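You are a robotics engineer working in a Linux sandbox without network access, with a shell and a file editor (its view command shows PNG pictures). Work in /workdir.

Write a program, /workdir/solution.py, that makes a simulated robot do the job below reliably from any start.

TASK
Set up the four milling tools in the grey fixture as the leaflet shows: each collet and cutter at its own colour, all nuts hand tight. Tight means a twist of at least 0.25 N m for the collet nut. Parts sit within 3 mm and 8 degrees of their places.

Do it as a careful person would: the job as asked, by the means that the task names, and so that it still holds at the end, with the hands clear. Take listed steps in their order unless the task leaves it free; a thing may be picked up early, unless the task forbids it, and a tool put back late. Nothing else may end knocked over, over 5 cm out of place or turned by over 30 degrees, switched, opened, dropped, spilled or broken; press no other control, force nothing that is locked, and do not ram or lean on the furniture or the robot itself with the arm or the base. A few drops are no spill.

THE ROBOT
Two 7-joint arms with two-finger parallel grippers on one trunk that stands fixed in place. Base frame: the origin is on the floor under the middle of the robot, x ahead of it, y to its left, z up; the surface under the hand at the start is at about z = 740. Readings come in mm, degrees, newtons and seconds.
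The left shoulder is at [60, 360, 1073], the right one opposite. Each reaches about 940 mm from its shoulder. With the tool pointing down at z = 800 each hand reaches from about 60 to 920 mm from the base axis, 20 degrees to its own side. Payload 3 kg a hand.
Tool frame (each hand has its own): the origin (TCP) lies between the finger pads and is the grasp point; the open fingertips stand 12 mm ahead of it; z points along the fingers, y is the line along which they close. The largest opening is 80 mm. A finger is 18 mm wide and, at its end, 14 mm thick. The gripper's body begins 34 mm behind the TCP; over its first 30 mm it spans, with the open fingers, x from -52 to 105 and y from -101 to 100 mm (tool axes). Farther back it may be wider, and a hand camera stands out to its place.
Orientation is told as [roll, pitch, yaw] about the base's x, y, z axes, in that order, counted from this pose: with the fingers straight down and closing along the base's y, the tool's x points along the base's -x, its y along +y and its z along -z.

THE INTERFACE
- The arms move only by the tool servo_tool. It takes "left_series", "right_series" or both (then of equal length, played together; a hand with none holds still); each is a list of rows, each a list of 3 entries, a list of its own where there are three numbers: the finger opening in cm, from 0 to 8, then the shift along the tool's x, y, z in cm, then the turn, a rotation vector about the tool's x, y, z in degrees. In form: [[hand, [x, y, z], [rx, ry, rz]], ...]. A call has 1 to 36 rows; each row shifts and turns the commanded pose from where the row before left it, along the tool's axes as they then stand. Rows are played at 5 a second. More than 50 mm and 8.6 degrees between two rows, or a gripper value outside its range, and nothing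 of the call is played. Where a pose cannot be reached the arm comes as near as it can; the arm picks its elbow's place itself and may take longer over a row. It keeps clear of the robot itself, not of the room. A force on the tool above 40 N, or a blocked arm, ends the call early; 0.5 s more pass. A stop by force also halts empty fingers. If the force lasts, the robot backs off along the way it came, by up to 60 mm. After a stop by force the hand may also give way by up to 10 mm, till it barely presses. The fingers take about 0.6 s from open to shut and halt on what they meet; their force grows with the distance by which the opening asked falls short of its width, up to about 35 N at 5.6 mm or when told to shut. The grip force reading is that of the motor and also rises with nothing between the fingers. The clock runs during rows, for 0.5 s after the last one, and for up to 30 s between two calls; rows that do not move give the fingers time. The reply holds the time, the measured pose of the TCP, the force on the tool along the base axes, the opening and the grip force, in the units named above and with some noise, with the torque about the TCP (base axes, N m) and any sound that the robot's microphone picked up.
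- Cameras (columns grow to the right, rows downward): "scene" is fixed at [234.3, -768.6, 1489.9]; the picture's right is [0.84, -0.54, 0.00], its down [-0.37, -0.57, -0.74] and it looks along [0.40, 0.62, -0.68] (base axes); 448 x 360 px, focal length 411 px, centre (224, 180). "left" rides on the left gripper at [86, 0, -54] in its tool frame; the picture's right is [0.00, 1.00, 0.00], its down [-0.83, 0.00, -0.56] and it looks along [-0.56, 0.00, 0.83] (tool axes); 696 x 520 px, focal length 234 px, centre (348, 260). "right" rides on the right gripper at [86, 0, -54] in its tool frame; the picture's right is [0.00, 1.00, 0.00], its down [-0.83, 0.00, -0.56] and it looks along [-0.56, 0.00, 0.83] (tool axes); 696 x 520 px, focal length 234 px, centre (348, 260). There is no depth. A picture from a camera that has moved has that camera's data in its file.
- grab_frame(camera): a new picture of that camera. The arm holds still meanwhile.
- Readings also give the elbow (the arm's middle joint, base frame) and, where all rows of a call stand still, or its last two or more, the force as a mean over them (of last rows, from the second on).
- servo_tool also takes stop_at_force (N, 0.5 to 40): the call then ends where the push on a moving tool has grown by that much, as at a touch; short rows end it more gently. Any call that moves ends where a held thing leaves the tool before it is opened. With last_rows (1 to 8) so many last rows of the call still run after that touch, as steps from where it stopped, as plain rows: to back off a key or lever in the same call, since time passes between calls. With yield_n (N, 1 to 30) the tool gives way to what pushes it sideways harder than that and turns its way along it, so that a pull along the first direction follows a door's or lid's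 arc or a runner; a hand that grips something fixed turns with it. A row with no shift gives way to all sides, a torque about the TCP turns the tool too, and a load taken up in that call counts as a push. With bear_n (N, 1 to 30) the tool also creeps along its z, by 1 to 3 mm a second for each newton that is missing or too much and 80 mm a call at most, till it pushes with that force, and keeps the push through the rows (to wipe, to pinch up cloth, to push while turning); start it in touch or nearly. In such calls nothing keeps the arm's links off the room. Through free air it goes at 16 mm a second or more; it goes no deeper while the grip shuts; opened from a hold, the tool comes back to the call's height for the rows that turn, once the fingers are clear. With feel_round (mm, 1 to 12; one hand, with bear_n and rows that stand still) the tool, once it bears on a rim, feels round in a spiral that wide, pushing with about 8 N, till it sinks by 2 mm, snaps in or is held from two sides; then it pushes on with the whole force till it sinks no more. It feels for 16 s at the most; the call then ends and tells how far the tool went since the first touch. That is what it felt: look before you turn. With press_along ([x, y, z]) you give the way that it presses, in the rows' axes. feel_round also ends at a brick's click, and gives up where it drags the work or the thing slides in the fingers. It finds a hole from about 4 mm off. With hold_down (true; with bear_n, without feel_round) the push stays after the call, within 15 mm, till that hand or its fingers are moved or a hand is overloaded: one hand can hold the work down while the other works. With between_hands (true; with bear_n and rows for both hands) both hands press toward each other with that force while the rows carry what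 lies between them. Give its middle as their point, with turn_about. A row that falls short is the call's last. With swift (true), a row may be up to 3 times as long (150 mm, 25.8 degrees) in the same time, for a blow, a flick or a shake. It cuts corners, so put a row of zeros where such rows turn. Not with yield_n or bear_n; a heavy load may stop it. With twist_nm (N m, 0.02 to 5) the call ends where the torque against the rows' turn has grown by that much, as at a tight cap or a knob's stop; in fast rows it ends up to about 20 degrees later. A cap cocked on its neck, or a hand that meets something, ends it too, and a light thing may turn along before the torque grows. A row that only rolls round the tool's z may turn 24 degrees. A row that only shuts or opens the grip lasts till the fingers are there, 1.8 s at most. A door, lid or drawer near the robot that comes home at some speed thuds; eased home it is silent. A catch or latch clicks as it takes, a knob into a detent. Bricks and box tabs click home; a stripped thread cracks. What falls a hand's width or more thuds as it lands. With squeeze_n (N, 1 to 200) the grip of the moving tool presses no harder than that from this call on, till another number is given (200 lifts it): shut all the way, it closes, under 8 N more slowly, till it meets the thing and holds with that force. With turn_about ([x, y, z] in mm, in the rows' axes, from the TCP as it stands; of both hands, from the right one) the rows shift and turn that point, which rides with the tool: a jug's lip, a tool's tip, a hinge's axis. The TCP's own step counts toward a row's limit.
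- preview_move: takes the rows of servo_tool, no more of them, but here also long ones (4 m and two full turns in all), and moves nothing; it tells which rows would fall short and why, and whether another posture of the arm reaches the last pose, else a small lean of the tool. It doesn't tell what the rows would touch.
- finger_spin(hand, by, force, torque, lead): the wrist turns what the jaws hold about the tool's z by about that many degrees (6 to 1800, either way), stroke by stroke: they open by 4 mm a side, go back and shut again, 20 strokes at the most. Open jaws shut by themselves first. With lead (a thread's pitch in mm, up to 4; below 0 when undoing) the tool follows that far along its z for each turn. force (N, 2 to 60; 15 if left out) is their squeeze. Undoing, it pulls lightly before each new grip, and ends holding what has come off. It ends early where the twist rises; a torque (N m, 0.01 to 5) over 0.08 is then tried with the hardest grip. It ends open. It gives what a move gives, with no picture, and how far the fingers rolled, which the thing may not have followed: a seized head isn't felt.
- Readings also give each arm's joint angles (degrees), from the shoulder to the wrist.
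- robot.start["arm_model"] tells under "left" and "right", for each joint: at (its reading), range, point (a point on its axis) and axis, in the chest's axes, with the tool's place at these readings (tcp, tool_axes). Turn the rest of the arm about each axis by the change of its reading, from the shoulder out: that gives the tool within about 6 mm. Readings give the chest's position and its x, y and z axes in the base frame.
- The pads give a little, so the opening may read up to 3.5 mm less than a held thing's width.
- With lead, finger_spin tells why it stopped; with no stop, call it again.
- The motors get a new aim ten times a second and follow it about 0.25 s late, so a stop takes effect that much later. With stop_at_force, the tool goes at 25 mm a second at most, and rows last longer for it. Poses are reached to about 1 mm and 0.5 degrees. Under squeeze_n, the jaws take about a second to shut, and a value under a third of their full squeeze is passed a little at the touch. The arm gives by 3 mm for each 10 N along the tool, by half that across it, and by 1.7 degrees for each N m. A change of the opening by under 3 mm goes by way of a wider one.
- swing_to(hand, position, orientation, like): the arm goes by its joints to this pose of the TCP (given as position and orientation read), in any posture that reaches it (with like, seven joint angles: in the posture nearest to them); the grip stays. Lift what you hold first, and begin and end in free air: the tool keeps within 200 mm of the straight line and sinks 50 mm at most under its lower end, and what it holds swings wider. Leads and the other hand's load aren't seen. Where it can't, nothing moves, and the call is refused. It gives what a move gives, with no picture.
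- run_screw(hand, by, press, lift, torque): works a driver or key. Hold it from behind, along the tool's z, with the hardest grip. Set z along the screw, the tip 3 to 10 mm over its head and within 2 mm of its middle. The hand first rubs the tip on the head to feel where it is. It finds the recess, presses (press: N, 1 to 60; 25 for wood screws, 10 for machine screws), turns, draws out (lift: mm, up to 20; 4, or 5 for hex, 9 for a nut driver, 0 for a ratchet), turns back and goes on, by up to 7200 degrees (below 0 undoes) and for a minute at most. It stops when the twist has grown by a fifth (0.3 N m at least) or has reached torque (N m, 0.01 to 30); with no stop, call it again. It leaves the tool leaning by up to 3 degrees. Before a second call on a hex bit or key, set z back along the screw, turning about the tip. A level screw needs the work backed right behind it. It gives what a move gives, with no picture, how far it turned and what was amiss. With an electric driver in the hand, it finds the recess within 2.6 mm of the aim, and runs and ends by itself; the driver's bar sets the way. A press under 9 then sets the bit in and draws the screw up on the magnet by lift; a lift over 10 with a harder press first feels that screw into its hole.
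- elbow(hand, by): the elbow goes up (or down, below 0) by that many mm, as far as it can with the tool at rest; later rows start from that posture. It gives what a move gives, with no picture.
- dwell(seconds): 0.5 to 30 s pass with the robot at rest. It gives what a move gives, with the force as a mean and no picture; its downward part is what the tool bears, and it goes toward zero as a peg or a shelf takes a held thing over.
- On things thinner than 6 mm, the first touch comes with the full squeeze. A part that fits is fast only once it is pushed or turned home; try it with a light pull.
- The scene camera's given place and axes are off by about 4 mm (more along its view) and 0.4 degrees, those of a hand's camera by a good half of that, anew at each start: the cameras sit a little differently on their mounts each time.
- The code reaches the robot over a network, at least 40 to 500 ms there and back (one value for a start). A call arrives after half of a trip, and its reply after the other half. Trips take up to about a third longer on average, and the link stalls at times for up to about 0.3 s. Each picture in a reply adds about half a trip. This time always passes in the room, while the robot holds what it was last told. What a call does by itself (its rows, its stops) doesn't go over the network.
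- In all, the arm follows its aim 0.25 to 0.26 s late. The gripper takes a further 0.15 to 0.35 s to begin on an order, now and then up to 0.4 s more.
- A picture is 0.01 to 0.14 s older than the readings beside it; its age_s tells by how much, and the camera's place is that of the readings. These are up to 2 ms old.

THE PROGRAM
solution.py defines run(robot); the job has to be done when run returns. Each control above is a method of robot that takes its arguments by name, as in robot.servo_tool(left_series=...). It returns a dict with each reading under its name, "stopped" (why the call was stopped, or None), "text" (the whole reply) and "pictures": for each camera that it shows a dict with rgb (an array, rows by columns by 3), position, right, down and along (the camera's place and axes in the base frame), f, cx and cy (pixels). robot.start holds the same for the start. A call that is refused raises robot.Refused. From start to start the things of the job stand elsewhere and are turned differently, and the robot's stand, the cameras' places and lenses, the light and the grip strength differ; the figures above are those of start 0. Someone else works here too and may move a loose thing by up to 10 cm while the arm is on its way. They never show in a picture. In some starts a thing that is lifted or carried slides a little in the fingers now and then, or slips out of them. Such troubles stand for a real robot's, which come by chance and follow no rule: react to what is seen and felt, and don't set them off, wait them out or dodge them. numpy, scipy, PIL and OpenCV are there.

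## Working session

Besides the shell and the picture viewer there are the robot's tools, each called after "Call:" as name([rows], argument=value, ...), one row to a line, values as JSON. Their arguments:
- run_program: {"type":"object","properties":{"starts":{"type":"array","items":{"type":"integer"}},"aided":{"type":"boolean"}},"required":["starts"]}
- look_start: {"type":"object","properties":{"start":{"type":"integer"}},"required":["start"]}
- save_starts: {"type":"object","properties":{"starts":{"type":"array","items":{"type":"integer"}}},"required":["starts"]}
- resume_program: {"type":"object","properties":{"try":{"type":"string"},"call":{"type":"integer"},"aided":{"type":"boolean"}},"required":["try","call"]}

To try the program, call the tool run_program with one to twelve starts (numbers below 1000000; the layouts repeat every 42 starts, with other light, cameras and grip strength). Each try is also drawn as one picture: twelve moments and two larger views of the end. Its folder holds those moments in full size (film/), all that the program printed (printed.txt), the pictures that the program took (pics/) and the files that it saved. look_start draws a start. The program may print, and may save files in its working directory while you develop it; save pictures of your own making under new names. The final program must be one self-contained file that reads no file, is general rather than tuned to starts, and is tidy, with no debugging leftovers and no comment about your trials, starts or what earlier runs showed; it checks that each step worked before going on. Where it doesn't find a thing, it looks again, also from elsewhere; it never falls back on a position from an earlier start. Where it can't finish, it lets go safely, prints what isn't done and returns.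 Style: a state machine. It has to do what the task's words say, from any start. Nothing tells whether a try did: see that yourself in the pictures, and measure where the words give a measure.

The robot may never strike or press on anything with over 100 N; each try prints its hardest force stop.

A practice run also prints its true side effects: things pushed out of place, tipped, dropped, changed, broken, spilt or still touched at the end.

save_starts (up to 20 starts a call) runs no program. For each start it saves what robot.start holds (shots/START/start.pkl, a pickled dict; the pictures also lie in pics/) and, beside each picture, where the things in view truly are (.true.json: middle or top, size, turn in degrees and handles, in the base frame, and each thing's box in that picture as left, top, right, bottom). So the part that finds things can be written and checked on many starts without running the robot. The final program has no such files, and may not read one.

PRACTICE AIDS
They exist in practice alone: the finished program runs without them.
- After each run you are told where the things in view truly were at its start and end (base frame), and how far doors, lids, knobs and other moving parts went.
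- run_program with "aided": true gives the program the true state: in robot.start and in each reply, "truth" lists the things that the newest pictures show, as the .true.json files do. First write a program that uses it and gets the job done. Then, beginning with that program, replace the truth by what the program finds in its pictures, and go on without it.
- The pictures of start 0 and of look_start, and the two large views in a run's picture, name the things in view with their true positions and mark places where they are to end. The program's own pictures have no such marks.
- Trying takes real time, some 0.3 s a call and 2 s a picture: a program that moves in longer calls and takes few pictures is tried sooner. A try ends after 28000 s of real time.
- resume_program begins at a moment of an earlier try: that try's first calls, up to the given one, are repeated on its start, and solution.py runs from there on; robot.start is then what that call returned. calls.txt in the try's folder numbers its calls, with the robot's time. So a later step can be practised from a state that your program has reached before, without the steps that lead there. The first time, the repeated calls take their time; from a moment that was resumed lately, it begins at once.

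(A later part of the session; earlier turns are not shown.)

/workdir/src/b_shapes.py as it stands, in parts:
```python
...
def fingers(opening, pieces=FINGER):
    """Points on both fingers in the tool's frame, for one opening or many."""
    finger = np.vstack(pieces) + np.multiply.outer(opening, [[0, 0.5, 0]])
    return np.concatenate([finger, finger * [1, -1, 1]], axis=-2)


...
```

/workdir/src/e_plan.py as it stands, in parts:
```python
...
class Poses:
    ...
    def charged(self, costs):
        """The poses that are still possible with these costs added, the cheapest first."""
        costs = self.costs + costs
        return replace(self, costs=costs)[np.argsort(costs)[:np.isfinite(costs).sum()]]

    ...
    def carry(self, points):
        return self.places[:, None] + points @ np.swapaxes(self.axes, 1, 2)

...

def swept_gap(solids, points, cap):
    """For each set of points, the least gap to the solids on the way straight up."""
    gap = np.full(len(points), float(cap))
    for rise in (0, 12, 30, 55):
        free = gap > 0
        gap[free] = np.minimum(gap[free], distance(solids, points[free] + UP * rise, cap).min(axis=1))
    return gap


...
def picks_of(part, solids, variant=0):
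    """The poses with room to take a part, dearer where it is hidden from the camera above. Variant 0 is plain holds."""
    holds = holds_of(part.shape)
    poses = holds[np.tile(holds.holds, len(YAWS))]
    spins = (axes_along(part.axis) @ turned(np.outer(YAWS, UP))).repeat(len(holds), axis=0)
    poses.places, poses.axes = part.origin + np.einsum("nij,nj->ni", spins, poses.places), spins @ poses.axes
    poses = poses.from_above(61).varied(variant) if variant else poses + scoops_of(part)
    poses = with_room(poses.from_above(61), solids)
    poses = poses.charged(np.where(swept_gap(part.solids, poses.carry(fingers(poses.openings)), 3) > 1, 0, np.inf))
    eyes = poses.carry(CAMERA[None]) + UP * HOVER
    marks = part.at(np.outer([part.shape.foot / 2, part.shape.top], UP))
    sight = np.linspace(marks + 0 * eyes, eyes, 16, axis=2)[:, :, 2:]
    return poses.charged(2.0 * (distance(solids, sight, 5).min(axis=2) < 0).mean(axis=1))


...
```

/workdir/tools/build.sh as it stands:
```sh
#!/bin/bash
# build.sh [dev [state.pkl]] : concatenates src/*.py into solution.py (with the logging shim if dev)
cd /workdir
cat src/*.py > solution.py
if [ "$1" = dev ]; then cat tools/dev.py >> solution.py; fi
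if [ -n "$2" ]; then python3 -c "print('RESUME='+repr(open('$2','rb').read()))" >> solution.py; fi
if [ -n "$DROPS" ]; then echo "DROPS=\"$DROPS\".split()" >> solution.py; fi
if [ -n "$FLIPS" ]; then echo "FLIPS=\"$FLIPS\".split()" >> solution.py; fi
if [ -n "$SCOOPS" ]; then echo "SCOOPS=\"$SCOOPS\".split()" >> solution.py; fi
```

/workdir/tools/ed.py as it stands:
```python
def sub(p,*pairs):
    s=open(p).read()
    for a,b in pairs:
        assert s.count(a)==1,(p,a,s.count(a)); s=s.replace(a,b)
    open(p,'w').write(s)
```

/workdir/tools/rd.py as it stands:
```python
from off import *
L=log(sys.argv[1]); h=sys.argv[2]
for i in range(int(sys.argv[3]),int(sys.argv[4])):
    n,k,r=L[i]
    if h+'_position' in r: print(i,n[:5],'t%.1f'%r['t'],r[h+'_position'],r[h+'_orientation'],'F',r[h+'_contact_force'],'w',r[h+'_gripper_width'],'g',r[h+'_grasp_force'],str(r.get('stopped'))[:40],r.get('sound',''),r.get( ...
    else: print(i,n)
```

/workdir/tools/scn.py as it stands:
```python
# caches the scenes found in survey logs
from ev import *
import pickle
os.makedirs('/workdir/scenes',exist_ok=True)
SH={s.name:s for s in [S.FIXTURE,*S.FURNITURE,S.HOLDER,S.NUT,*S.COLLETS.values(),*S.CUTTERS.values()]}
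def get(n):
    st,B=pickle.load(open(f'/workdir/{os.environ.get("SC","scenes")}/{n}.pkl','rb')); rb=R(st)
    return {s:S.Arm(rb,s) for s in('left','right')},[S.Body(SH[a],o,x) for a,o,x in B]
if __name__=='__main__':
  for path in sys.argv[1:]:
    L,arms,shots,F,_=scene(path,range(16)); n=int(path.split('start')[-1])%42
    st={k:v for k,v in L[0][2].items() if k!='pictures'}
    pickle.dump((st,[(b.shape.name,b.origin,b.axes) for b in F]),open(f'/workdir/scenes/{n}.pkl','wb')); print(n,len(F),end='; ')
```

```bash
cd /workdir/tools; python3 rd.py ../runs/037_start56 right 134 140; python3 rd.py ../runs/037_start56 left 196 202;  python3 rd.py ../runs/037_start56 right 258 264; echo; python3 rd.py ../runs/037_start113 right 203 212; python3 rd.py ../runs/037_start113 left 315 321; echo;  python3 rd.py ../runs/037_start73 left 353 359; python3 rd.py ../runs/037_start73 right 353 359; ls ../runs/037_start56/pics | head -30
```

```text
134 servo t332.2 [523.2, 39.3, 828.6] [0.1, 15.8, -137.6] F [0.0, 1.1, 0.2] w 11.5 g 0.0 None   1
135 grab_frame
136 servo t334.6 [523.2, 39.2, 828.6] [-0.3, 15.5, -137.7] F [0.0, 0.3, 0.9] w 43.4 g 0.0 None   1
137 servo t336.0 [522.6, 39.5, 803.0] [0.1, 15.8, -137.1] F [0.2, -0.5, 0.3] w 43.4 g 0.1 None   2
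138 servo t338.5 [522.9, 39.6, 782.8] [0.1, 15.8, -137.1] F [-0.9, -1.1, 0.5] w 43.8 g 1.0 stopped in row 8 (right hand): the force   12
139 servo t340.1 [521.9, 40.0, 783.0] [0.1, 15.8, -137.6] F [-0.3, 0.0, -0.6] w 59.9 g 0.1 None   1
196 servo t471.9 [523.1, 39.8, 830.5] [-0.1, -5.4, 42.8] F [0.1, 0.6, -0.9] w 80.1 g 0.1 None   1
197 grab_frame
198 servo t474.3 [523.1, 39.8, 830.5] [-0.1, -5.4, 42.8] F [0.0, 0.0, 0.0] w 44.0 g 0.1 None   1
199 servo t475.7 [524.9, 39.9, 802.8] [0.1, -5.9, 42.3] F [0.2, 0.1, 0.7] w 44.0 g 0.1 None   2
200 servo t478.1 [524.6, 40.3, 783.4] [0.1, -5.9, 42.3] F [0.9, -0.4, -0.3] w 44.7 g 2.6 stopped in row 7 (left hand): the force    12
201 servo t479.7 [524.5, 40.4, 783.3] [0.1, -5.9, 42.3] F [0.5, 0.5, -0.3] w 60.8 g 0.0 None   1
258 grab_frame
259 servo t607.8 [533.0, 48.6, 863.3] [15.5, -0.2, -47.5] F [0.6, -0.3, -0.2] w 31.9 g 0.0 None   1
260 servo t609.2 [533.6, 47.4, 838.1] [15.9, 0.1, -47.5] F [1.0, 0.1, -0.4] w 31.9 g 0.0 None   2
261 servo t612.5 [532.2, 49.4, 793.0] [15.9, 0.1, -47.5] F [-0.4, 0.2, -0.7] w 31.9 g 0.0 None   12
262 servo t614.1 [532.0, 49.5, 793.0] [15.5, -0.1, -47.5] F [-0.9, -1.5, 0.0] w 15.6 g 40.2 None   1
263 servo t616.2 [532.5, 48.7, 863.7] [15.5, -0.2, -47.5] F [0.2, 0.2, -0.1] w 0.0 g 30.1 None   5

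203 servo t400.6 [531.0, 194.6, 832.2] [0.2, -0.3, 20.9] F [0.5, 0.3, -0.1] w 43.6 g 0.0 None   1
204 servo t401.7 [528.4, 194.6, 808.7] [0.1, -0.3, 20.9] F [-0.1, -0.5, -0.3] w 43.6 g 0.0 None   2
205 servo t402.6 [530.3, 193.4, 807.7] [-0.1, -0.2, 20.5] F [0.7, 0.3, 0.3] w 43.6 g 0.0 None   1
206 servo t405.6 [529.7, 194.4, 762.5] [-0.1, -0.2, 20.5] F [0.8, 0.3, -0.5] w 43.6 g 0.0 None   12
207 servo t407.4 [529.6, 194.4, 762.6] [-0.1, -0.2, 20.9] F [-0.2, -0.2, -0.6] w 29.5 g 24.2 None   1
208 servo t409.3 [530.7, 191.1, 833.0] [-0.1, 0.0, 20.9] F [-0.2, -0.2, -4.9] w 29.5 g 24.4 None   5
209 servo t410.5 [529.0, 193.1, 877.8] [-0.1, 0.0, 20.9] F [0.0, 0.3, -5.1] w 29.5 g 23.8 None   2
210 swing t414.8 [472.7, -3.1, 877.3] [0.0, 0.3, 159.8] F [-0.5, 0.6, 0.0] w 0.0 g 16.2 None   0
211 servo t415.7 [472.9, -2.8, 877.3] [0.0, 0.2, 159.7] F [-0.3, 1.2, -0.4] w 0.0 g 17.1 stopped in row 1 (right hand): the held    4
315 grab_frame
316 servo t627.3 [829.7, 92.4, 832.8] [-0.1, 19.4, 100.7] F [0.4, -0.1, -0.4] w 64.7 g 0.1 None   1
317 servo t628.4 [830.8, 92.6, 806.6] [0.0, 19.4, 100.6] F [0.7, 0.5, -0.9] w 64.7 g 0.1 None   2
318 servo t631.5 [831.4, 93.0, 763.5] [0.0, 19.4, 100.7] F [-0.9, 0.4, 0.2] w 64.7 g 0.0 None   12
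319 servo t633.5 [831.5, 92.8, 763.7] [0.2, 19.3, 100.8] F [-0.8, 1.4, 0.1] w 49.0 g 23.7 None   1
320 servo t636.4 [832.7, 93.3, 833.6] [0.3, 19.6, 100.8] F [-0.4, -0.2, 0.3] w 0.0 g 19.0 stopped in row 5 (left hand): the held t   5

353 servo t668.5 [419.7, 26.4, 833.1] [0.1, 40.2, 169.8] F [0.4, 0.8, 0.2] w 48.1 g 0.1 None   1
354 servo t669.5 [417.4, 26.6, 807.8] [0.1, 40.2, 169.8] F [0.2, 0.7, -0.6] w 48.1 g 0.0 None   2
355 servo t670.3 [420.0, 25.6, 807.8] [0.1, 40.2, 169.8] F [-0.2, 0.0, -0.3] w 48.1 g 0.2 None   1
356 servo t673.3 [419.4, 26.5, 763.8] [0.1, 40.2, 169.8] F [-0.2, 0.3, -0.6] w 48.1 g 0.2 None   12
357 servo t675.0 [419.2, 26.5, 762.9] [0.1, 40.1, 169.8] F [-0.2, -0.2, -0.1] w 31.4 g 44.4 None   1
358 servo t677.3 [419.6, 26.7, 833.8] [0.1, 40.1, 169.7] F [1.3, -0.5, -0.4] w 0.1 g 30.5 stopped in row 5 (left hand): the held t   5
353 servo t668.5 [411.8, -711.7, 1104.1] [-0.2, 0.0, 0.2] F [-0.3, -0.3, -0.9] w 80.0 g 0.0 None   0
354 servo t669.5 [411.8, -711.7, 1104.2] [-0.2, 0.0, 0.2] F [-0.5, 0.0, -0.2] w 80.0 g 0.1 None   0
355 servo t670.3 [411.9, -711.8, 1104.1] [-0.2, 0.0, 0.2] F [0.7, -0.2, 0.6] w 80.0 g 0.2 None   0
356 servo t673.3 [411.8, -711.7, 1104.1] [-0.2, 0.0, 0.2] F [1.3, 0.7, 0.0] w 80.0 g 0.1 None   0
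357 servo t675.0 [411.8, -711.7, 1104.1] [-0.2, 0.0, 0.2] F [-0.4, 0.1, 0.1] w 80.0 g 0.1 None   0
358 servo t677.3 [411.8, -711.8, 1104.1] [-0.2, 0.0, 0.2] F [-0.4, 0.9, 0.2] w 80.0 g 0.1 stopped in row 5 (left hand): the held t   0
000_left.json
000_left.png
000_right.json
000_right.png
000_scene.json
000_scene.png
007_left.json
007_left.png
011_left.json
011_left.png
014_left.json
014_left.png
018_left.json
018_left.png
022_left.json
022_left.png
026_left.json
026_left.png
030_left.json
030_left.png
038_right.json
038_right.png
042_right.json
042_right.png
045_right.json
045_right.png
049_right.json
049_right.png
053_right.json
053_right.png
```

```bash
cd /workdir/tools; python3 - <<'E'
from ed import sub
sub('../src/e_plan.py',
('''def swept_gap(solids, points, cap):''','''def swept_gap(solids, points, cap, rises=(0, 12, 30, 55)):'''),
('''    for rise in (0, 12, 30, 55):''','''    for rise in rises:'''),
('''    poses = poses.charged(np.where(swept_gap(part.solids, poses.carry(fingers(poses.openings)), 3) > 1, 0, np.inf))
''','''    passing = swept_gap(part.solids, poses.carry(fingers(poses.openings)), 3, range(0, 56, 5))
    poses = poses.charged(np.where(passing > 1, 0, np.inf) + np.maximum(2.5 - passing, 0))
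'''))
E
./build.sh; cat dry.py
```

```text
# dry run of the planner on cached scenes (no physics)
from scn import *
from dataclasses import replace
def dry(n,verbose=False):
    arms,F=get(n); A=list(arms.values()); B=S.Bench(A); B.fixture=F[0]; B.furniture={b.shape:b for b in F[1:4]}; B.loose=F[4:]
    B.stations=[S.Station(c,F[0].at([0,y,0])) for c,y in S.SOCKETS.items()]; out=A[1]; o=[]; t0=time.time()
    while B.stage<4 and len(o)<26:
        m=B.next_move(out)
        if not m: o.append(f'**STUCK {[(p.shape.name,p.origin.round().tolist()) for p in B.loose if p.shape in B.wanted(B.stage)]}**'); break
        out=m.arm; B.loose.remove(m.part); st=m.target.station
        w=B.way_out(m.part,m.pick.places+np.vstack([S.HAND,S.fingers(m.pick.widths)])@m.pick.axes.T)
        if w.any(): o.append(f'<slide {w[:2].round()}>')
        lean=S.angle_between(m.pick.axes[:,2],-S.UP)
        tag=f'{m.arm.side[0]}{m.cost:.0f}'+(f'/{lean:.0f}' if lean>15 and m.part.shape is not S.HOLDER else '')
        if st:
            st.parts.append(st.seated(S.STEPS[st.done])); st.done+=1; o.append(tag+(' |' if B.stage==st.done else ''))
        else:
            held=m.part.within(m.pick.places,m.pick.axes); d=S.drops_of(m.arm,held,m.pick.widths,m.target,B.solids())[0]
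            B.loose.append(held.carried(d.places,d.axes)); o.append(f'[{m.part.shape.name.split()[-1]}@{m.part.origin[0]:.0f},{m.part.origin[1]:.0f} w{m.pick.widths} {tag}]')
    print(n,'%.0fs'%(time.time()-t0),*o,flush=True)
if __name__=='__main__':
    for n in sys.argv[1:]: dry(int(n))
```

```bash
cd /workdir; cat src/d_vision.py
```

```text
# ---------------------------------------------------------------- pictures

BENCH_TINT = np.array([-0.21, -0.13])
THERE, LIKELY, SURE = 0.3, 0.47, 0.6
SPACING = 4.0                   # of the places at which things are looked for

# Log red/green and log blue/green against the bench's, and how far off they may be.
TINTS = {Look.RED: (1.0, 0.05, 0.45), Look.YELLOW: (0.43, -0.95, 0.42), Look.GREEN: (-0.45, -0.35, 0.33),
         Look.BLUE: (0.0, 0.6, 0.28), Look.GOLD: (0.54, -0.95, 0.45), Look.WOOD: (0.42, -0.28, 0.19),
         Look.PAPER: (0.25, 0.07, 0.1), Look.BENCH: (0.0, 0.0, 0.09), Look.STEEL: (0.2, 0.1, 0.13),
         Look.POLISHED: (0.2, 0.1, 0.13), Look.BLACK: (0.12, 0.1, 0.25), Look.GREY: (0.2, 0.14, 0.2)}
# Log brightness against the bench's at which a look fades out, and at which it is full.
SHADES = {Look.PAPER: (0.0, 0.3), Look.BENCH: (-1.3, -0.8), Look.STEEL: (-1.0, -0.4), Look.BLACK: (-0.1, -0.9),
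          Look.POLISHED: (-0.6, -0.1), Look.GREY: (-1.4, -0.6)}


def looks_of(rgb):
    """How much each pixel has of each look, from 0 to 255."""
    light = np.log(cv2.GaussianBlur(rgb, (0, 0), 0.6) + 4)
    tint, shade = light[..., ::2] - light[..., 1:2], light.mean(axis=2)
    bench, level = BENCH_TINT, np.median(shade)
    for width in (0.11, 0.08, 0.06):
        alike = np.linalg.norm(tint[::4, ::4] - bench, axis=2) < width
        if alike.sum() > 200:
            bench, level = np.median(tint[::4, ::4][alike], axis=0), np.median(shade[::4, ::4][alike])
    red, blue, shade = tint[..., 0] - float(bench[0]), tint[..., 1] - float(bench[1]), shade - float(level)
    looks = np.full((*shade.shape, len(Look)), 255, np.uint8)
    for look, (r, b, width) in TINTS.items():
        match = 255 / (1 + (((red - r) ** 2 + (blue - b) ** 2) / width ** 2) ** 3)
        if look in SHADES:
            none, full = SHADES[look]
            match *= np.clip((shade - none) / (full - none), 0, 1)
        looks[..., look] = match
    looks[..., Look.NOT_WOOD] = 255 - looks[..., Look.WOOD]
    return looks


class Shot:
    """A picture from a hand's camera."""

    GRIPPER_ROW = 446

    def __init__(self, arm, picture):
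        self.arm, self.tool = arm, (arm.place, arm.axes)
        self.given_eye = np.array(picture["position"], float)
        self.given_axes = np.array([picture[name] for name in ("right", "down", "along")], float)
        self.focal, self.middle = float(picture["f"]), np.array([picture["cx"], picture["cy"]]) - 0.5
        rgb = picture["rgb"].astype(np.float32)
        self.tones, self.looks = np.sqrt(rgb * (120 / rgb.mean()) + 4) * 22, looks_of(rgb)
        self.fingers = [arm.place + half @ arm.axes.T
                        for piece in FINGER for half in np.split(fingers(arm.width, [piece]), 2)]
        self.cover, self.backdrop = np.zeros(rgb.shape[:2], np.float32), np.zeros(rgb.shape[:2], np.uint8)
        self.aim()
        self.hide_behind([])

    def aim(self):
        """Take in what is known of how the camera really sits on its mount."""
        self.eye = self.given_eye + self.arm.mount_error[:3] @ self.given_axes
        self.axes = turned(self.arm.mount_error[3:]).T @ self.given_axes

    def project(self, points):
        seen = (points - self.eye) @ self.axes.T
        return self.middle + self.focal * seen[..., :2] / np.maximum(seen[..., 2:], 10), seen[..., 2]

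    def hide_behind(self, solids):
        """Note for each pixel which known solid shows there, and the height under which it blocks the view."""
        pieces = []
        for solid in solids:
            rings = np.linspace(*solid.ends(), int(solid.half_length // 6) + 2)
            pieces += [(np.vstack(pair), solid.look) for pair in zip(rings, rings[1:])]
        self.cover[:], self.backdrop[:] = 0, Look.BENCH
        for corners, look in sorted(pieces, key=lambda piece: piece[0][:, 2].max()):
            pixels, depth = self.project(corners)
            if depth.max() > 10:
                hull = cv2.convexHull(np.round(pixels).astype(np.int32))
                cv2.fillConvexPoly(self.cover, hull, corners[:, 2].max())
                cv2.fillConvexPoly(self.backdrop, hull, int(look))
        for finger in self.fingers:
            hull = cv2.convexHull(np.round(self.project(finger)[0]).astype(np.int32))
            cv2.fillConvexPoly(self.cover, hull, np.inf)
            cv2.polylines(self.cover, [hull], True, np.inf, 9)
        self.cover[self.GRIPPER_ROW:] = self.cover[:3] = self.cover[:, :3] = self.cover[:, -3:] = np.inf

    def locate(self, points):
        """The points' rows and columns, and which of them are in view."""
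        pixels, depth = self.project(points)
        rows = np.clip(pixels[..., 1] + 0.5, 0, self.cover.shape[0] - 1).astype(int)
        columns = np.clip(pixels[..., 0] + 0.5, 0, self.cover.shape[1] - 1).astype(int)
        return rows, columns, (depth > 20) & (self.cover[rows, columns] < points[..., 2] + 1)

    def evidence(self, points, looks):
        """How much more the points show their looks than the backdrop's (0 to 1), and which are in view."""
        rows, columns, seen = self.locate(points)
        own = self.looks[rows, columns, looks] + 15.0
        return own / (own + self.looks[rows, columns, self.backdrop[rows, columns]] + 40.0), seen

    def compare(self, body, reach):
        """A body's edge points in view, how many pixels across the edge a shift of each makes, and
        the picture's slope across it, at half pixels to either side."""
        edges = body.shape.outline((self.eye - body.origin) @ body.axes)
        edges = edges[self.locate(body.at(edges[:, :3]))[2]]
        if len(edges) < 8:
            return np.zeros((0, 3)), np.zeros((0, 3)), np.zeros((0, 4 * reach + 1))
        points = body.at(edges[:, :3])
        pixels, depth = self.project(points)
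        along = unit(self.project(points + 0.1 * edges[:, 3:] @ body.axes.T)[0] - pixels)
        normals = along[:, ::-1] * [1, -1]
        outward = np.sum(normals * (pixels - self.middle), axis=1) / self.focal
        rates = np.column_stack([normals, -outward]) @ self.axes * (self.focal / depth)[:, None]
        spots = pixels[:, None] + np.arange(-reach - 0.5, reach + 0.6, 0.5)[:, None] * normals[:, None]
        tones = sum(cv2.remap(self.tones, (spots + aside * along[:, None]).astype(np.float32), None, cv2.INTER_CUBIC)
                    for aside in (-1, 0, 1)) / 3
        change = tones[:, 2:] - tones[:, :-2]
        return points, rates, np.linalg.norm(3 * change - 2 * change.mean(axis=2, keepdims=True), axis=2)


def nearest_edges(slopes):
    """For each run of slopes the way to its best edge, in pixels, and how clear that edge is."""
    before, here, after = slopes[:, :-2], slopes[:, 1:-1], slopes[:, 2:]
    steps = (np.arange(here.shape[1]) - here.shape[1] // 2) / 2
    peaks = np.where((here >= after) & (here > before), here, 0)
    best = np.arange(len(slopes)), (np.sqrt(peaks) * np.exp(-0.5 * (steps / steps[-1]) ** 2)).argmax(axis=1)
    bend = np.minimum(before[best] - 2 * here[best] + after[best], -1e-3)
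    between = np.clip((before[best] - after[best]) / bend / 4, -0.25, 0.25)
    return steps[best[1]] + between, np.clip((peaks[best] - 4) / 12, 0, 1)


def edge_table(body, shots, reach, arms=()):
    """For a body's edge points in all shots: how they move with its pose and the arms' mounts, and the slopes."""
    rows, slopes = [np.zeros((0, 6 + 6 * len(arms)))], [np.zeros((0, 4 * reach + 1))]
    for shot in shots:
        points, rates, slope = shot.compare(body, reach)
        pose = np.hstack([rates, np.radians(np.cross(points - body.origin, rates))])
        mount = -np.hstack([rates @ shot.axes.T, np.radians(np.cross(points - shot.eye, rates)) @ shot.axes.T])
        rows.append(np.hstack([pose] + [mount * (arm is shot.arm) for arm in arms]))
        slopes.append(slope)
    return np.vstack(rows), np.vstack(slopes)


def likeness(shape, origins, axes, shots):
    """For many poses of a shape, how well the pictures show its surfaces there, from 0 to 1."""
    points = origins[:, None] + shape.skin[:, :3] @ np.swapaxes(axes, 1, 2)
    normals = shape.skin[:, 3:6] @ np.swapaxes(axes, 1, 2)
    looks = shape.skin[:, 6].astype(int)
    found, weight = np.zeros(points.shape[:2]), np.zeros(points.shape[:2])
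    for shot in shots:
        evidence, seen = shot.evidence(points, looks)
        facing = np.maximum(np.sum(normals * unit(shot.eye - origins)[:, None], axis=2), 0) * seen
        found, weight = found + facing * evidence, weight + facing
    groups = looks[:, None] == np.unique(looks)
    telling = ((looks != Look.POLISHED) | (normals[..., 2] > 0.8)) @ groups
    return np.exp(np.average(np.log((found @ groups + 0.2) / (weight @ groups + 0.5)), axis=1, weights=telling))


def shots_of(place, shots, most):
    """The nearest shots that have the place in their picture."""
    def shows(shot):
        pixel, depth = shot.project(place)
        return depth > 20 and -20 < pixel[0] < shot.cover.shape[1] + 20 and -20 < pixel[1] < shot.GRIPPER_ROW

    return sorted(filter(shows, shots), key=lambda shot: np.linalg.norm(shot.eye - place))[:most]


def doubt(shift, turn, axes=np.eye(3)):
    """How firmly a pose is believed, given the doubt along and about the axes."""
    frame = np.kron(np.eye(2), axes)
    return frame @ np.diag(np.r_[np.broadcast_to(shift, 3), np.broadcast_to(turn, 3)] ** -2.0) @ frame.T


def fit(body, shots, firmness, reaches=(4, 3, 2, 2), arms=()):
    """The body moved so that its edges meet the pictures'; the arms' camera mounts are fitted with it."""
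    start = body
    prior = np.kron(np.eye(1 + len(arms)), doubt(3.0, 0.4))
    prior[:6, :6] = firmness
    for reach in reaches:
        rows, slopes = edge_table(body, shots, reach, arms)
        gaps, clear = nearest_edges(slopes)
        gone = np.concatenate([body.origin - start.origin, turn_between(start.axes, body.axes)]
                              + [arm.mount_error for arm in arms])
        step = np.zeros(len(prior))
        for width in reach * np.array([0.5, 0.5, 0.25, 0.25, 0.25]):
            weighted = rows.T * (clear / (1 + ((gaps - rows @ step) / width) ** 2))
            step = np.linalg.solve(weighted @ rows + prior, weighted @ gaps - prior @ gone)
        body = replace(body, origin=body.origin + step[:3], axes=turned(step[3:6]) @ body.axes)
        for arm, change in zip(arms, step[6:].reshape(-1, 6)):
            arm.mount_error = arm.mount_error + change
        for shot in shots:
            shot.aim()
    gaps, clear = nearest_edges(edge_table(body, shots, 3)[1])
    met = np.sum(clear * np.exp(-gaps ** 2)) / (len(gaps) + 20)
    return replace(body, grade=float(met * likeness(body.shape, body.origin[None], body.axes[None], shots)[0]) ** 0.5)


def grope(body, shots, shift, turn, axes=np.eye(3)):
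    """The pose near the body's, by so much along and about the axes, that the pictures bear out best."""
    chance = np.random.default_rng(0)
    for scale, reach in ((1.0, 16), (0.7, 12), (0.45, 9), (0.3, 7)):
        rows, slopes = edge_table(body, shots, reach)
        edges = ndimage.gaussian_filter1d(np.minimum(slopes, 30), 4 * scale, axis=1)
        edges -= edges.mean(axis=1, keepdims=True)

        def edge_scores(steps):
            spots = np.clip(2 * (rows @ steps.T + reach) + 0.5, 0, 4 * reach).astype(int)
            return np.take_along_axis(edges, spots, axis=1).sum(axis=0) / (len(edges) + 20)

        steps = chance.normal(size=(400, 6)) * scale
        steps = np.hstack([steps[:, :3] * shift @ axes.T, steps[:, 3:] * turn @ axes.T])
        steps[0] = 0
        scores = edge_scores(steps)
        steps, scores = steps[np.argsort(-scores)[:60]], np.sort(scores)[:-61:-1]
        origins, turns = body.origin + steps[:, :3], turned(steps[:, 3:]) @ body.axes
        best = (np.log(likeness(body.shape, origins, turns, shots)) + scores / 20).argmax()
        body = replace(body, origin=origins[best], axes=turns[best])
    return body


def spots(look, radius, places, shots, most):
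    """Where in a grid of places the pictures agree best on a blot of that look."""
    found, weight = np.zeros(places.shape[:-1]), np.full(places.shape[:-1], 0.5)
    for shot in shots:
        evidence, seen = shot.evidence(places, look)
        found, weight = found + seen * evidence, weight + seen
    blot = ndimage.gaussian_filter((found / weight) ** 4, radius / 2 / SPACING)
    result = []
    while len(result) < most and blot.max() > 0.01:
        result.append(places[np.unravel_index(blot.argmax(), blot.shape)])
        blot[np.linalg.norm(places - result[-1], axis=-1) < 16 + radius / 2] = 0
    return result


def floor_under(places, furniture):
    """The height of what would bear a thing at these places."""
    floor = np.full(places.shape[:-1], TABLE)
    for body in furniture:
        slab = body.solids[0]
        if slab.axes[2, 2] > 0.99:
            over = (np.abs((places - slab.centre) @ slab.axes)[..., :2] < slab.size).all(axis=-1)
            floor[over] = slab.centre[2] + slab.half_length
    return floor


def best_first(bodies, least=0.0):
    return sorted((body for body in bodies if body.grade > least), key=lambda body: -body.grade)


def places_over(area, heights):
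    xs, ys = (np.arange(low, high, SPACING) for low, high in area)
    return grid(xs, ys, heights).reshape(len(xs), len(ys), len(heights), 3)


def lies_in(area, body):
    return all(low < at < high for at, (low, high) in zip(body.origin, area))


def likeliest(shape, spot, axes, shifts, shots):
    """Of the poses with these axes and the shape's mark so far from the spot, the one that looks most like it."""
    origins = ((spot - axes @ shape.mark[0])[:, None] + shifts).reshape(-1, 3)
    turns = axes.repeat(len(shifts), axis=0)
    scores = likeness(shape, origins, turns, shots_of(spot, shots, 10))
    return Body(shape, origins[scores.argmax()], turns[scores.argmax()], scores.max())


def guesses(shape, shots, furniture, area, most):
    """Resting poses at which the pictures may show the shape."""
    sheet = places_over(area, [0])
    mark, look, radius = shape.mark
    floor = floor_under(sheet, furniture)
    holes = np.where(floor > TABLE + 15, TABLE + HOLE_FLOOR, floor)
    result = []
    for tilt, height in shape.rests:
        yaws = [0] if isinstance(shape, Lathe) and tilt in (0, 180) else np.arange(0, 360, 12)
        axes = turned(np.outer(yaws, UP)) @ turned([0, tilt, 0])
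        steps = np.linspace(-1, 1, 7) * min(radius, 16) if len(yaws) > 1 else np.arange(-4, 5) * 3
        places = sheet + UP * ((floor if tilt else holes) + height + (axes[0] @ mark)[2])[..., None]
        result += [likeliest(shape, spot, axes, grid(steps, steps, [0]), shots)
                   for spot in spots(look, radius, places, shots, most)]
    return [guess for guess in result if lies_in(area, guess)]


def wild_guesses(shape, shots, area, most):
    """Poses at any height and tilt at which the pictures may show a part, as when it has fallen against something."""
    _, look, radius = shape.mark
    places = places_over(area, TABLE + np.arange(4, 190, 2 * SPACING))
    axes = np.array([axes_along(heading(yaw, rise)) for rise in range(-80, 81, 16)
                     for yaw in np.arange(0, 360, 16 / np.cos(np.radians(rise)))])
    ways = np.vstack([np.eye(3), -np.eye(3), unit(grid(*[[-1, 1]] * 3))])
    sectors, shifts = (axes[:, :, 2] @ ways.T).argmax(axis=1), grid(*[[-radius / 3, 0, radius / 3]] * 3)
    return [likeliest(shape, spot, axes[sectors == sector], shifts, shots)
            for spot, sector in product(spots(look, radius, places, shots, most), range(len(ways)))]


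FLAT = doubt((20, 20, 0.01), (0.01, 0.01, 10))


def find_furniture(shape, shots, area, least):
    """The best match for a thing that stands flat on the bench, if its grade is high enough."""
    matches = [fit(grope(guess, shots, np.array([12, 12, 0]), 4 * UP), shots, FLAT, (8, 6, 4, 3, 2))
               for guess in best_first(guesses(shape, shots, [], area, 10 if shape is FIXTURE else 50))[:8]]
    return max((match for match in matches if match.grade > least), key=lambda match: match.grade, default=None)


def sharpen(body, shots, resting):
    """A loose part's pose as exactly as the shots give it; a resting one keeps its height and tilt."""
    if not resting:
        return fit(grope(body, shots, np.array([5, 5, 2]), 8), shots, doubt(5, 10))
    if abs(body.axis[2]) > 0.99:
        return fit(grope(body, shots, np.array([3, 3, 0]), 0), shots, doubt((10, 10, 0.1), 0.1))
    return fit(grope(body, shots, np.array([5, 5, 0]), 8 * UP), shots, doubt((5, 5, 0.3), (0.7, 0.7, 10)))


def both_ways(part):
    """A part as it is and end for end: a short one about its middle, a long one about its mark."""
    turn = tilting(-part.axis, angle_between(part.axis, UP)) if abs(part.axis[2]) < 0.3 else np.eye(3)
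    axes, pivot = turn @ part.axes @ FINGERS_DOWN, np.zeros(3) if part.shape.stands else part.shape.mark[0]
    return [part, Body(part.shape, part.at(pivot) - axes @ pivot, axes)]


def lies_low(part):
    """Whether a part could reach in under the carrier."""
    return part.at(part.shape.hull)[:, 2].max() < TABLE + CARRIER_ROOF


def collides(body, others, leeway=0.0):
    """Whether the core of a part is where something else is, by more than so many mm, and not in a hollow of it."""
    core = np.array([solid.centre for solid in body.bulk])
    radii = np.array([min(*solid.size, solid.half_length) / 2 for solid in body.bulk])
    hollow = (CARRIER, BLOCK) if abs(body.axis[2]) > 0.7 else (CARRIER,) if lies_low(body) else ()
    solids = [solid for other in others if other.shape not in hollow for solid in other.bulk]
    return bool(np.any(np.minimum(distance(solids, core, 30), core[:, 2] - TABLE) < radii - leeway))


def matches_of(shape, count, shots, known, area, hints):
    """Where the pictures show a part: hints are tried, then resting poses, then any, till enough are sure."""
    furniture = [body for body in known if not isinstance(body.shape, Lathe)]
    matches, sure = [], []

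    def try_out(poses, most, resting):
        open_poses = (pose for pose in poses
                      if len(sure) < count and not collides(pose, known, 15) and not collides(pose, sure))
        for pose in islice(open_poses, most):
            near = shots_of(pose.origin, shots, 10)
            match = max((sharpen(way, near, resting) for way in both_ways(pose)), key=lambda body: body.grade)
            roofed = lies_low(match) and floor_under(match.origin[None], furniture)[0] > TABLE + CARRIER_ROOF
            match.grade -= 0.04 * (not resting) + 0.12 * roofed
            if match.grade > LIKELY and lies_in(area, match) and not collides(match, known):
                matches.append(match)
                if match.grade > SURE and not collides(match, sure):
                    sure.append(match)

    try_out([hint for hint in hints if hint.shape is shape], None, resting=True)
    if len(sure) < count:
        try_out(best_first(guesses(shape, shots, furniture, area, 15 * count), 0.4), 8 + 6 * count, resting=True)
    if len(sure) < count:
        try_out(best_first(wild_guesses(shape, shots, area, 4 + count), 0.4), 24, resting=False)
    return matches


def find_parts(wanted, shots, known, area, hints):
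    """Parts of the wanted shapes (with how many of each), apart from the known bodies."""
    for shot in shots:
        shot.hide_behind(solids_of(known))
    matches = [match for shape in wanted for match in matches_of(shape, wanted[shape], shots, known, area, hints)]
    found = []
    for body in best_first(matches):
        if sum(other.shape is body.shape for other in found) < wanted[body.shape] and not collides(body, found):
            found.append(body)
    return found
```

```bash
cd /workdir/tools; export OMP_NUM_THREADS=1 OPENBLAS_NUM_THREADS=1; (python3 dry.py 3 11 12 15 19 20 21 22 23 14 29 > /tmp/d1.txt 2>&1 &  python3 dry.py 25 27 28 33 34 36 37 40 31 39 26 > /tmp/d2.txt 2>&1; wait); cat /tmp/d1.txt /tmp/d2.txt
```

```text
Still running in the background as job /tmp/bash_jobs.1000/93eeaeaf12d9 (pid 6008).
```

```bash
cat /tmp/d1.txt /tmp/d2.txt; cat /tmp/bash_jobs.1000/93eeaeaf12d9/rc 2>/dev/null; pgrep -af dry.py; cd /workdir; grep -n "passing" src/e_plan.py solution.py; grep -c "dev shim" solution.py
```

```text
3 47s r3 [holder@489,251 w28.0 r2] r3 [holder@712,-117 w16.0 r5] r3 [holder@668,101 w16.0 l9] l2 | l1 r2 r1 r1 | r0 r0 r0 r1 | r2/20 r2/20 l3/20 r6 |
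11 46s r2 l4 [holder@488,369 w28.0 l2] l3 [holder@762,135 w16.0 l6] l3 | l2/20 r2 r1 <slide [ 2. -3.]> r2/20 | r0 r0 r0 r0 | r2 r3 r2/20 l3 |
12 42s l3 r7 [holder@828,244 w16.0 l6] l3 <slide [15. -4.]> [holder@586,151 w16.0 l7] l3 | r2 r1 r2 <slide [-8.  0.]> r3/20 | r0 r0 r0 r0 | r2 r2/20 r3/20 l3/20 |
15 55s r4 [holder@820,316 w32.0 l5] l3 [holder@830,178 w28.0 l4] l4 [holder@550,170 w16.0 l6] l3 | l1 r3 r2/20 [collet@667,-267 w34.0 r16] l7/34 | r1 r0 r0 r0 | r2 r3 l3 r8 |
19 77s [nut@785,-7 w42.0 r1] l3 [holder@540,388 w32.0 l1] l3 [holder@904,183 w16.0 l5] l3 [holder@700,64 w32 r10] r3 | r1 r1 r1 r1 | r0 r0 r0 r0 | r2 r2/20 r2/20 r1 |
20 61s [nut@804,-14 w42.0 r1] r5 l8 [holder@814,326 w32.0 l4] l3 [holder@494,224 w16.0 l5] l3 | l1 r2 r1 r1 | r0 r0 r0 r0 | r2 r2/20 r2 <slide [ 2. -3.]> l10/30 |
21 43s r3 l4 r7 [holder@618,420 w16.0 l6] l3 | r2 r1 r1 r2/20 | r0 r0 r0 r0 | r2 r2/20 l3 l3/20 |
22 50s r2 r8 [holder@804,177 w16.0 l6] l3 [holder@732,-44 w49.0 l7] l2 | r2 r1 r1 r1 | r0 r0 r0 r0 | r2 r2/20 r2/20 r3 |
23 37s r3 l4 l8 [holder@708,347 w16.0 l5] l3 | l1/20 r2 r1 r1/20 | r0 r0 r0 r0 | r2 r3/20 l4 r6/30 |
14 53s l4 r6 [holder@529,45 w28.0 r4] r2 [nut@827,-104 w42.0 r3] [holder@844,-69 w28.0 r3] r4 | r1 r1 r1 r1 | r0 r0 r0 r0 | r2 r2 r2/20 l3 |
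29 85s [nut@879,-66 w42.0 r5/30] <slide [4. 0.]> [nut@746,-32 w42 r10/16] r3 [holder@538,196 w28.0 r2] r4 [holder@827,104 w49.0 l4] l3 [holder@671,404 w16.0 l5] l4 | l1 r2 r1/20 r1 | r0 r0 r0 r0 | r2 r2/20 r2/20 r3 |
25 51s [nut@831,-91 w42.0 r1] [nut@750,-75 w42.0 r3] l4 [holder@841,120 w49.0 l5] l3 [holder@562,302 w16.0 l5] l4 [holder@892,274 w28.0 l7] l4 | l1 l1/20 r2 r1 | r0 r0 r0 r0 | r2 r2/20 r2/20 r2/20 |
27 45s l4 r9 [holder@771,-11 w28.0 r3] r3 [holder@698,273 w16.0 l6] l4 | r2 r1 r1 r1 | r0 r0 r0 r0 | r2 r2/20 r2/20 r2 |
28 38s [nut@848,-78 w42.0 r1/20] r3 l9 [holder@791,288 w16.0 l5] l3 <slide [ 6. -6.]> [holder@650,157 w16.0 l13] l3 | l1 r2 r1 r2/20 | r0 r0 r0 r0 | r2 r3/20 l4 <slide [3. 2.]> r5/30 |
33 40s [nut@871,-128 w42.0 r1/20] r4 l4 [holder@583,32 w28.0 l3] l2 [holder@869,228 w16.0 l5] l4 | r2 r1 r1 r1 | r0 r0 r0 r0 | r2 r2/20 r4 l6/40 |
34 38s r3 r3 [holder@707,406 w28.0 l3] l3 [holder@832,211 w16.0 l5] l3 | l1 r2 r1 r2/30 | r0 r0 r0 r0 | r2 l3/20 r5 r5/30 |
36 57s [nut@706,87 w42.0 l5] l3 [holder@825,240 w28.0 l2] l3 [holder@805,77 w28.0 l2] l3 [holder@812,-62 w32.0 l3] l3 | l1 l2/20 r2 r1 | r0 r0 r0 r0 | r2 r2/20 r2/20 r2/20 |
37 45s [nut@845,32 w42.0 l3/20] l3 l5 [holder@802,192 w32.0 l2] l4 [holder@704,102 w16.0 l7] l2 | l1/20 r2 r2 r2 | r0 r0 r0 r0 | r2 r2/20 r2/20 r1 |
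40 49s r7 r9 [holder@511,-137 w16.0 r5] r3 [holder@883,122 w16.0 l6] l3 | l1 r2 r1 r2/20 | r0 r0 r0 r0 | r2 r2/20 r2 r1 |
31 59s r3 r3 <slide [-12.   0.]> [holder@508,175 w28.0 r3] r3 [holder@876,223 w28.0 l3] l3 | r2 r1 r1 r3/30 | r0 r0 r0 r0 | r2 r2/20 r2/20 l3/20 |
39 41s r3 r7 [holder@715,203 w16.0 l6] l3 [holder@842,34 w16.0 l10] l3 | r2 r1 r1 r3/30 | r0 r0 r0 r0 | r2/20 r2 r5/20 r7/20 |
26 55s <slide [-12.  21.]> [holder@517,75 w28.0 r2] r3 r6 [holder@702,65 w32.0 r3] r4 [holder@798,147 w16.0 l6] l3 | l1 r2 r1 r1 | r0 r0 r0 r0 | r2 r3/20 r3/20 r3/20 |
0
src/e_plan.py:149:    passing = swept_gap(part.solids, poses.carry(fingers(poses.openings)), 3, range(0, 56, 5))
src/e_plan.py:150:    poses = poses.charged(np.where(passing > 1, 0, np.inf) + np.maximum(2.5 - passing, 0))
solution.py:1112:    passing = swept_gap(part.solids, poses.carry(fingers(poses.openings)), 3, range(0, 56, 5))
solution.py:1113:    poses = poses.charged(np.where(passing > 1, 0, np.inf) + np.maximum(2.5 - passing, 0))
0
```

```bash
cd /workdir; tools/build.sh; awk 'length>120' solution.py; python3 -m pyflakes solution.py 2>/dev/null; python3 -c "import ast;ast.parse(open('solution.py').read());print('ok')"; grep -n -i "truth\|open(\|pickle\|debug" solution.py; wc -l solution.py; cp solution.py tools/final_v2.py; rm -rf tools/src_v2; cp -r src tools/src_v2
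```

```text
ok
1775 solution.py
```

Call:
run_program(starts=[57575,741360,822511,759560])

```text
start 57575: the program ran to its end; ended at 1648 s after 768 calls; force stops 0; side effects: none; picture: runs/038_start57575/film.png
truly, at the start (base frame, mm): tool holder middle [838.0, 14.0, 763.0], turned -67.0 degrees; red collet middle [706.0, -645.0, 763.0], turned 176.0 degrees; ball nose cutter middle [642.0, -701.0, 779.0], turned 176.0 degrees; tool holder middle [533.0, -274.0, 763.0], turned -135.0 degrees; yellow collet middle [394.0, -514.0, 757.0], turned -50.0 degrees; taper cutter middle [762.0, -708.0, 781.0], turned 176.0 degrees; tool holder middle [726.0, -115.0, 763.0], turned 28.0 degrees; green collet middle [706.0, -565.0, 757.0], turned 144.0 degrees; end cutter middle [582.0, -697.0, 781.0], turned 176.0 degrees; tool holder middle [715.0, 189.0, 763.0], turned 133.0 degrees; blue collet middle [527.0, -530.0, 757.0], turned -19.0 degrees; roughing cutter middle [702.0, -705.0, 780.0], turned 176.0 degrees; collet nut middle [817.0, -269.0, 752.0], turned 36.0 degrees; collet nut middle [697.0, -258.0, 752.0], turned 137.0 degrees; collet nut middle [727.0, -435.0, 752.0], turned 47.0 degrees; collet nut middle [700.0, -357.0, 752.0], turned -140.0 degrees
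truly, at the end (base frame, mm): tool holder middle [630.0, -366.0, 814.0], turned 88.0 degrees; red collet middle [630.0, -185.0, 865.0], turned -106.0 degrees; ball nose cutter middle [630.0, -185.0, 881.0], turned -115.0 degrees; tool holder middle [630.0, -276.0, 814.0], turned -92.0 degrees; taper cutter middle [631.0, -276.0, 883.0], turned 148.0 degrees; tool holder middle [630.0, -456.0, 814.0], turned 88.0 degrees; green collet middle [630.0, -365.0, 865.0], turned -178.0 degrees; end cutter middle [630.0, -366.0, 883.0], turned -136.0 degrees; tool holder middle [630.0, -186.0, 814.0], turned 88.0 degrees; blue collet middle [630.0, -456.0, 865.0], turned 2.0 degrees; roughing cutter middle [629.0, -457.0, 882.0], turned 158.0 degrees; collet nut middle [630.0, -366.0, 874.0], turned 21.0 degrees; collet nut middle [630.0, -186.0, 874.0], turned 136.0 degrees; collet nut middle [630.0, -276.0, 874.0], turned 3.0 degrees; collet nut middle [630.0, -456.0, 874.0], turned -173.0 degrees; sprue pin middle [702.0, 703.0, 789.0], turned 180.0 degrees
The tool holder is in place at the red socket.
Setback in pick: the tool holder is no longer where it was
The tool holder is in place at the yellow socket.
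The tool holder is in place at the green socket.
The tool holder is in place at the blue socket.
The blue collet is in place at the blue socket.
The green collet is in place at the green socket.
The yellow collet is in place at the yellow socket.
The red collet is in place at the red socket.
The green cutter is in place at the green socket.
The blue cutter is in place at the blue socket.
The red cutter is in place at the red socket.
The yellow cutter is in place at the yellow socket.
The collet nut is in place at the green socket.
The collet nut is in place at the yellow socket.
The collet nut is in place at the blue socket.
The collet nut is in place at the red socket.
Done at the red socket: the nut withstood a twist of 0.28 N m.
Done at the yellow socket: the nut withstood a twist of 0.28 N m.
Done at the green socket: the nut withstood a twist of 0.28 N m.
Done at the blue socket: the nut withstood a twist of 0.28 N m.

start 741360: the program ran to its end; ended at 1778 s after 794 calls; force stops 0; side effects: none; picture: runs/038_start741360/film.png
truly, at the start (base frame, mm): tool holder middle [755.0, 186.0, 763.0], turned -9.0 degrees; red collet middle [814.0, -196.0, 757.0], turned -95.0 degrees; ball nose cutter middle [569.0, -384.0, 779.0], turned -172.0 degrees; tool holder middle [737.0, -37.0, 762.0], turned 92.0 degrees; yellow collet middle [510.0, -200.0, 757.0], turned 104.0 degrees; taper cutter middle [688.0, -367.0, 781.0], turned -172.0 degrees; tool holder middle [452.0, 35.0, 763.0], turned 109.0 degrees; green collet middle [706.0, -227.0, 757.0], turned 46.0 degrees; end cutter middle [510.0, -392.0, 781.0], turned -172.0 degrees; tool holder middle [534.0, 89.0, 761.0], turned 120.0 degrees; blue collet middle [573.0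, -236.0, 757.0], turned -96.0 degrees; roughing cutter middle [629.0, -376.0, 780.0], turned -172.0 degrees; collet nut middle [699.0, 100.0, 752.0], turned -4.0 degrees; collet nut middle [780.0, 21.0, 752.0], turned -88.0 degrees; collet nut middle [817.0, -65.0, 752.0], turned 105.0 degrees; collet nut middle [698.0, -82.0, 752.0], turned -108.0 degrees
truly, at the end (base frame, mm): tool holder middle [630.0, 115.0, 814.0], turned 89.0 degrees; ball nose cutter middle [630.0, 116.0, 881.0], turned -157.0 degrees; tool holder middle [630.0, 25.0, 814.0], turned -92.0 degrees; yellow collet middle [630.0, 26.0, 865.0], turned 135.0 degrees; taper cutter middle [630.0, 26.0, 883.0], turned -113.0 degrees; tool holder middle [630.0, -65.0, 814.0], turned 88.0 degrees; green collet middle [630.0, -66.0, 865.0], turned 63.0 degrees; end cutter middle [630.0, -66.0, 883.0], turned -177.0 degrees; tool holder middle [630.0, -156.0, 814.0], turned 88.0 degrees; roughing cutter middle [630.0, -156.0, 882.0], turned -143.0 degrees; collet nut middle [630.0, 25.0, 874.0], turned 7.0 degrees; collet nut middle [630.0, 115.0, 874.0], turned -150.0 degrees; collet nut middle [630.0, -65.0, 874.0], turned 43.0 degrees; collet nut middle [630.0, -156.0, 874.0], turned -120.0 degrees
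The tool holder is in place at the blue socket.
The tool holder is in place at the green socket.
The tool holder is in place at the yellow socket.
The tool holder is in place at the red socket.
The yellow collet is in place at the yellow socket.
The blue collet is in place at the blue socket.
The red collet is in place at the red socket.
The green collet is in place at the green socket.
The green cutter is in place at the green socket.
The red cutter is in place at the red socket.
The blue cutter is in place at the blue socket.
The yellow cutter is in place at the yellow socket.
The collet nut is in place at the red socket.
The collet nut is in place at the yellow socket.
The collet nut is in place at the blue socket.
The collet nut is in place at the green socket.
Done at the red socket: the nut withstood a twist of 0.28 N m.
Done at the yellow socket: the nut withstood a twist of 0.28 N m.
Done at the green socket: the nut withstood a twist of 0.28 N m.
Done at the blue socket: the nut withstood a twist of 0.28 N m.

start 822511: the program ran to its end; ended at 1519 s after 813 calls; force stops 0; side effects: none; picture: runs/038_start822511/film.png
truly, at the start (base frame, mm): tool holder middle [891.0, 273.0, 763.0], turned 147.0 degrees; red collet middle [798.0, -316.0, 757.0], turned -82.0 degrees; ball nose cutter middle [616.0, -464.0, 779.0], turned -174.0 degrees; tool holder middle [563.0, 301.0, 763.0], turned -79.0 degrees; yellow collet middle [535.0, -209.0, 757.0], turned 127.0 degrees; taper cutter middle [736.0, -452.0, 781.0], turned -174.0 degrees; tool holder middle [490.0, 87.0, 763.0], turned -129.0 degrees; green collet middle [854.0, -326.0, 757.0], turned 111.0 degrees; end cutter middle [556.0, -470.0, 781.0], turned -174.0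 degrees; tool holder middle [841.0, 119.0, 763.0], turned 5.0 degrees; blue collet middle [597.0, -227.0, 757.0], turned 41.0 degrees; roughing cutter middle [676.0, -458.0, 780.0], turned -174.0 degrees; collet nut middle [750.0, -75.0, 752.0], turned 168.0 degrees; collet nut middle [756.0, -161.0, 752.0], turned -54.0 degrees; collet nut middle [831.0, -92.0, 752.0], turned 180.0 degrees; collet nut middle [801.0, -246.0, 752.0], turned 66.0 degrees
truly, at the end (base frame, mm): tool holder middle [680.0, -206.0, 814.0], turned 88.0 degrees; ball nose cutter middle [680.0, 66.0, 881.0], turned -174.0 degrees; tool holder middle [680.0, -116.0, 814.0], turned -92.0 degrees; yellow collet middle [680.0, -25.0, 865.0], turned 107.0 degrees; taper cutter middle [680.0, -25.0, 883.0], turned -104.0 degrees; tool holder middle [680.0, 65.0, 814.0], turned 88.0 degrees; end cutter middle [680.0, -116.0, 883.0], turned -173.0 degrees; tool holder middle [680.0, -25.0, 814.0], turned 88.0 degrees; blue collet middle [680.0, -206.0, 865.0], turned 33.0 degrees; roughing cutter middle [680.0, -206.0, 882.0], turned -136.0 degrees; collet nut middle [680.0, -116.0, 874.0], turned 110.0 degrees; collet nut middle [680.0, 65.0, 874.0], turned -94.0 degrees; collet nut middle [680.0, -206.0, 874.0], turned 121.0 degrees; collet nut middle [680.0, -25.0, 874.0], turned 68.0 degrees
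The tool holder is in place at the red socket.
The tool holder is in place at the yellow socket.
The tool holder is in place at the green socket.
The tool holder is in place at the blue socket.
The yellow collet is in place at the yellow socket.
The red collet is in place at the red socket.
The green collet is in place at the green socket.
The blue collet is in place at the blue socket.
The blue cutter is in place at the blue socket.
The yellow cutter is in place at the yellow socket.
The green cutter is in place at the green socket.
The red cutter is in place at the red socket.
The collet nut is in place at the blue socket.
The collet nut is in place at the green socket.
The collet nut is in place at the yellow socket.
The collet nut is in place at the red socket.
Done at the red socket: the nut withstood a twist of 0.28 N m.
Done at the yellow socket: the nut withstood a twist of 0.28 N m.
Done at the green socket: the nut withstood a twist of 0.28 N m.
Done at the blue socket: the nut withstood a twist of 0.28 N m.

start 759560: the program ran to its end; ended at 1937 s after 1002 calls; force stops 0; side effects: none; picture: runs/038_start759560/film.png
truly, at the start (base frame, mm): tool holder middle [555.0, -98.0, 763.0], turned -48.0 degrees; red collet middle [719.0, -497.0, 763.0], turned -177.0 degrees; ball nose cutter middle [663.0, -561.0, 779.0], turned -177.0 degrees; tool holder middle [505.0, -173.0, 763.0], turned 88.0 degrees; yellow collet middle [570.0, -324.0, 757.0], turned 40.0 degrees; taper cutter middle [782.0, -554.0, 781.0], turned -177.0 degrees; tool holder middle [912.0, 135.0, 763.0], turned 144.0 degrees; green collet middle [880.0, -455.0, 757.0], turned 40.0 degrees; end cutter middle [603.0, -564.0, 781.0], turned -177.0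 degrees; tool holder middle [732.0, 46.0, 762.0], turned -113.0 degrees; blue collet middle [678.0, -462.0, 757.0], turned 106.0 degrees; roughing cutter middle [723.0, -557.0, 780.0], turned -177.0 degrees; collet nut middle [830.0, 28.0, 752.0], turned -179.0 degrees; collet nut middle [817.0, -102.0, 752.0], turned -56.0 degrees; collet nut middle [840.0, -248.0, 752.0], turned 135.0 degrees; collet nut middle [748.0, -282.0, 752.0], turned -16.0 degrees
truly, at the end (base frame, mm): tool holder middle [680.0, -306.0, 814.0], turned -92.0 degrees; red collet middle [680.0, -35.0, 865.0], turned -106.0 degrees; ball nose cutter middle [680.0, -35.0, 881.0], turned -86.0 degrees; tool holder middle [680.0, -35.0, 814.0], turned 89.0 degrees; yellow collet middle [680.0, -125.0, 865.0], turned 3.0 degrees; taper cutter middle [680.0, -125.0, 883.0], turned -107.0 degrees; tool holder middle [680.0, -215.0, 814.0], turned -92.0 degrees; green collet middle [680.0, -215.0, 865.0], turned 38.0 degrees; end cutter middle [680.0, -215.0, 883.0], turned -120.0 degrees; tool holder middle [680.0, -124.0, 814.0], turned -92.0 degrees; roughing cutter middle [680.0, -305.0, 882.0], turned -138.0 degrees; collet nut middle [680.0, -306.0, 874.0], turned -173.0 degrees; collet nut middle [680.0, -35.0, 874.0], turned -58.0 degrees; collet nut middle [680.0, -215.0, 874.0], turned 168.0 degrees; collet nut middle [680.0, -124.0, 874.0], turned -66.0 degrees
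The tool holder is in place at the blue socket.
Setback in insert: the right arm was stopped: stopped (right hand): the held thing left the tool; the commanded pose is now the measured one
The tool holder is in place at the red socket.
The tool holder is in place at the yellow socket.
The tool holder is in place at the green socket.
Setback in insert: the right arm was stopped: stopped (right hand): the held thing left the tool; the commanded pose is now the measured one
The red collet is in place at the red socket.
The green collet is in place at the green socket.
The blue collet is in place at the blue socket.
The yellow collet is in place at the yellow socket.
The yellow cutter is in place at the yellow socket.
The blue cutter is in place at the blue socket.
The red cutter is in place at the red socket.
The green cutter is in place at the green socket.
The collet nut is in place at the blue socket.
The collet nut is in place at the green socket.
The collet nut is in place at the yellow socket.
The collet nut is in place at the red socket.
Done at the red socket: the nut withstood a twist of 0.28 N m.
Done at the yellow socket: the nut withstood a twist of 0.28 N m.
Done at the green socket: the nut withstood a twist of 0.28 N m.
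Done at the blue socket: the nut withstood a twist of 0.28 N m.
```

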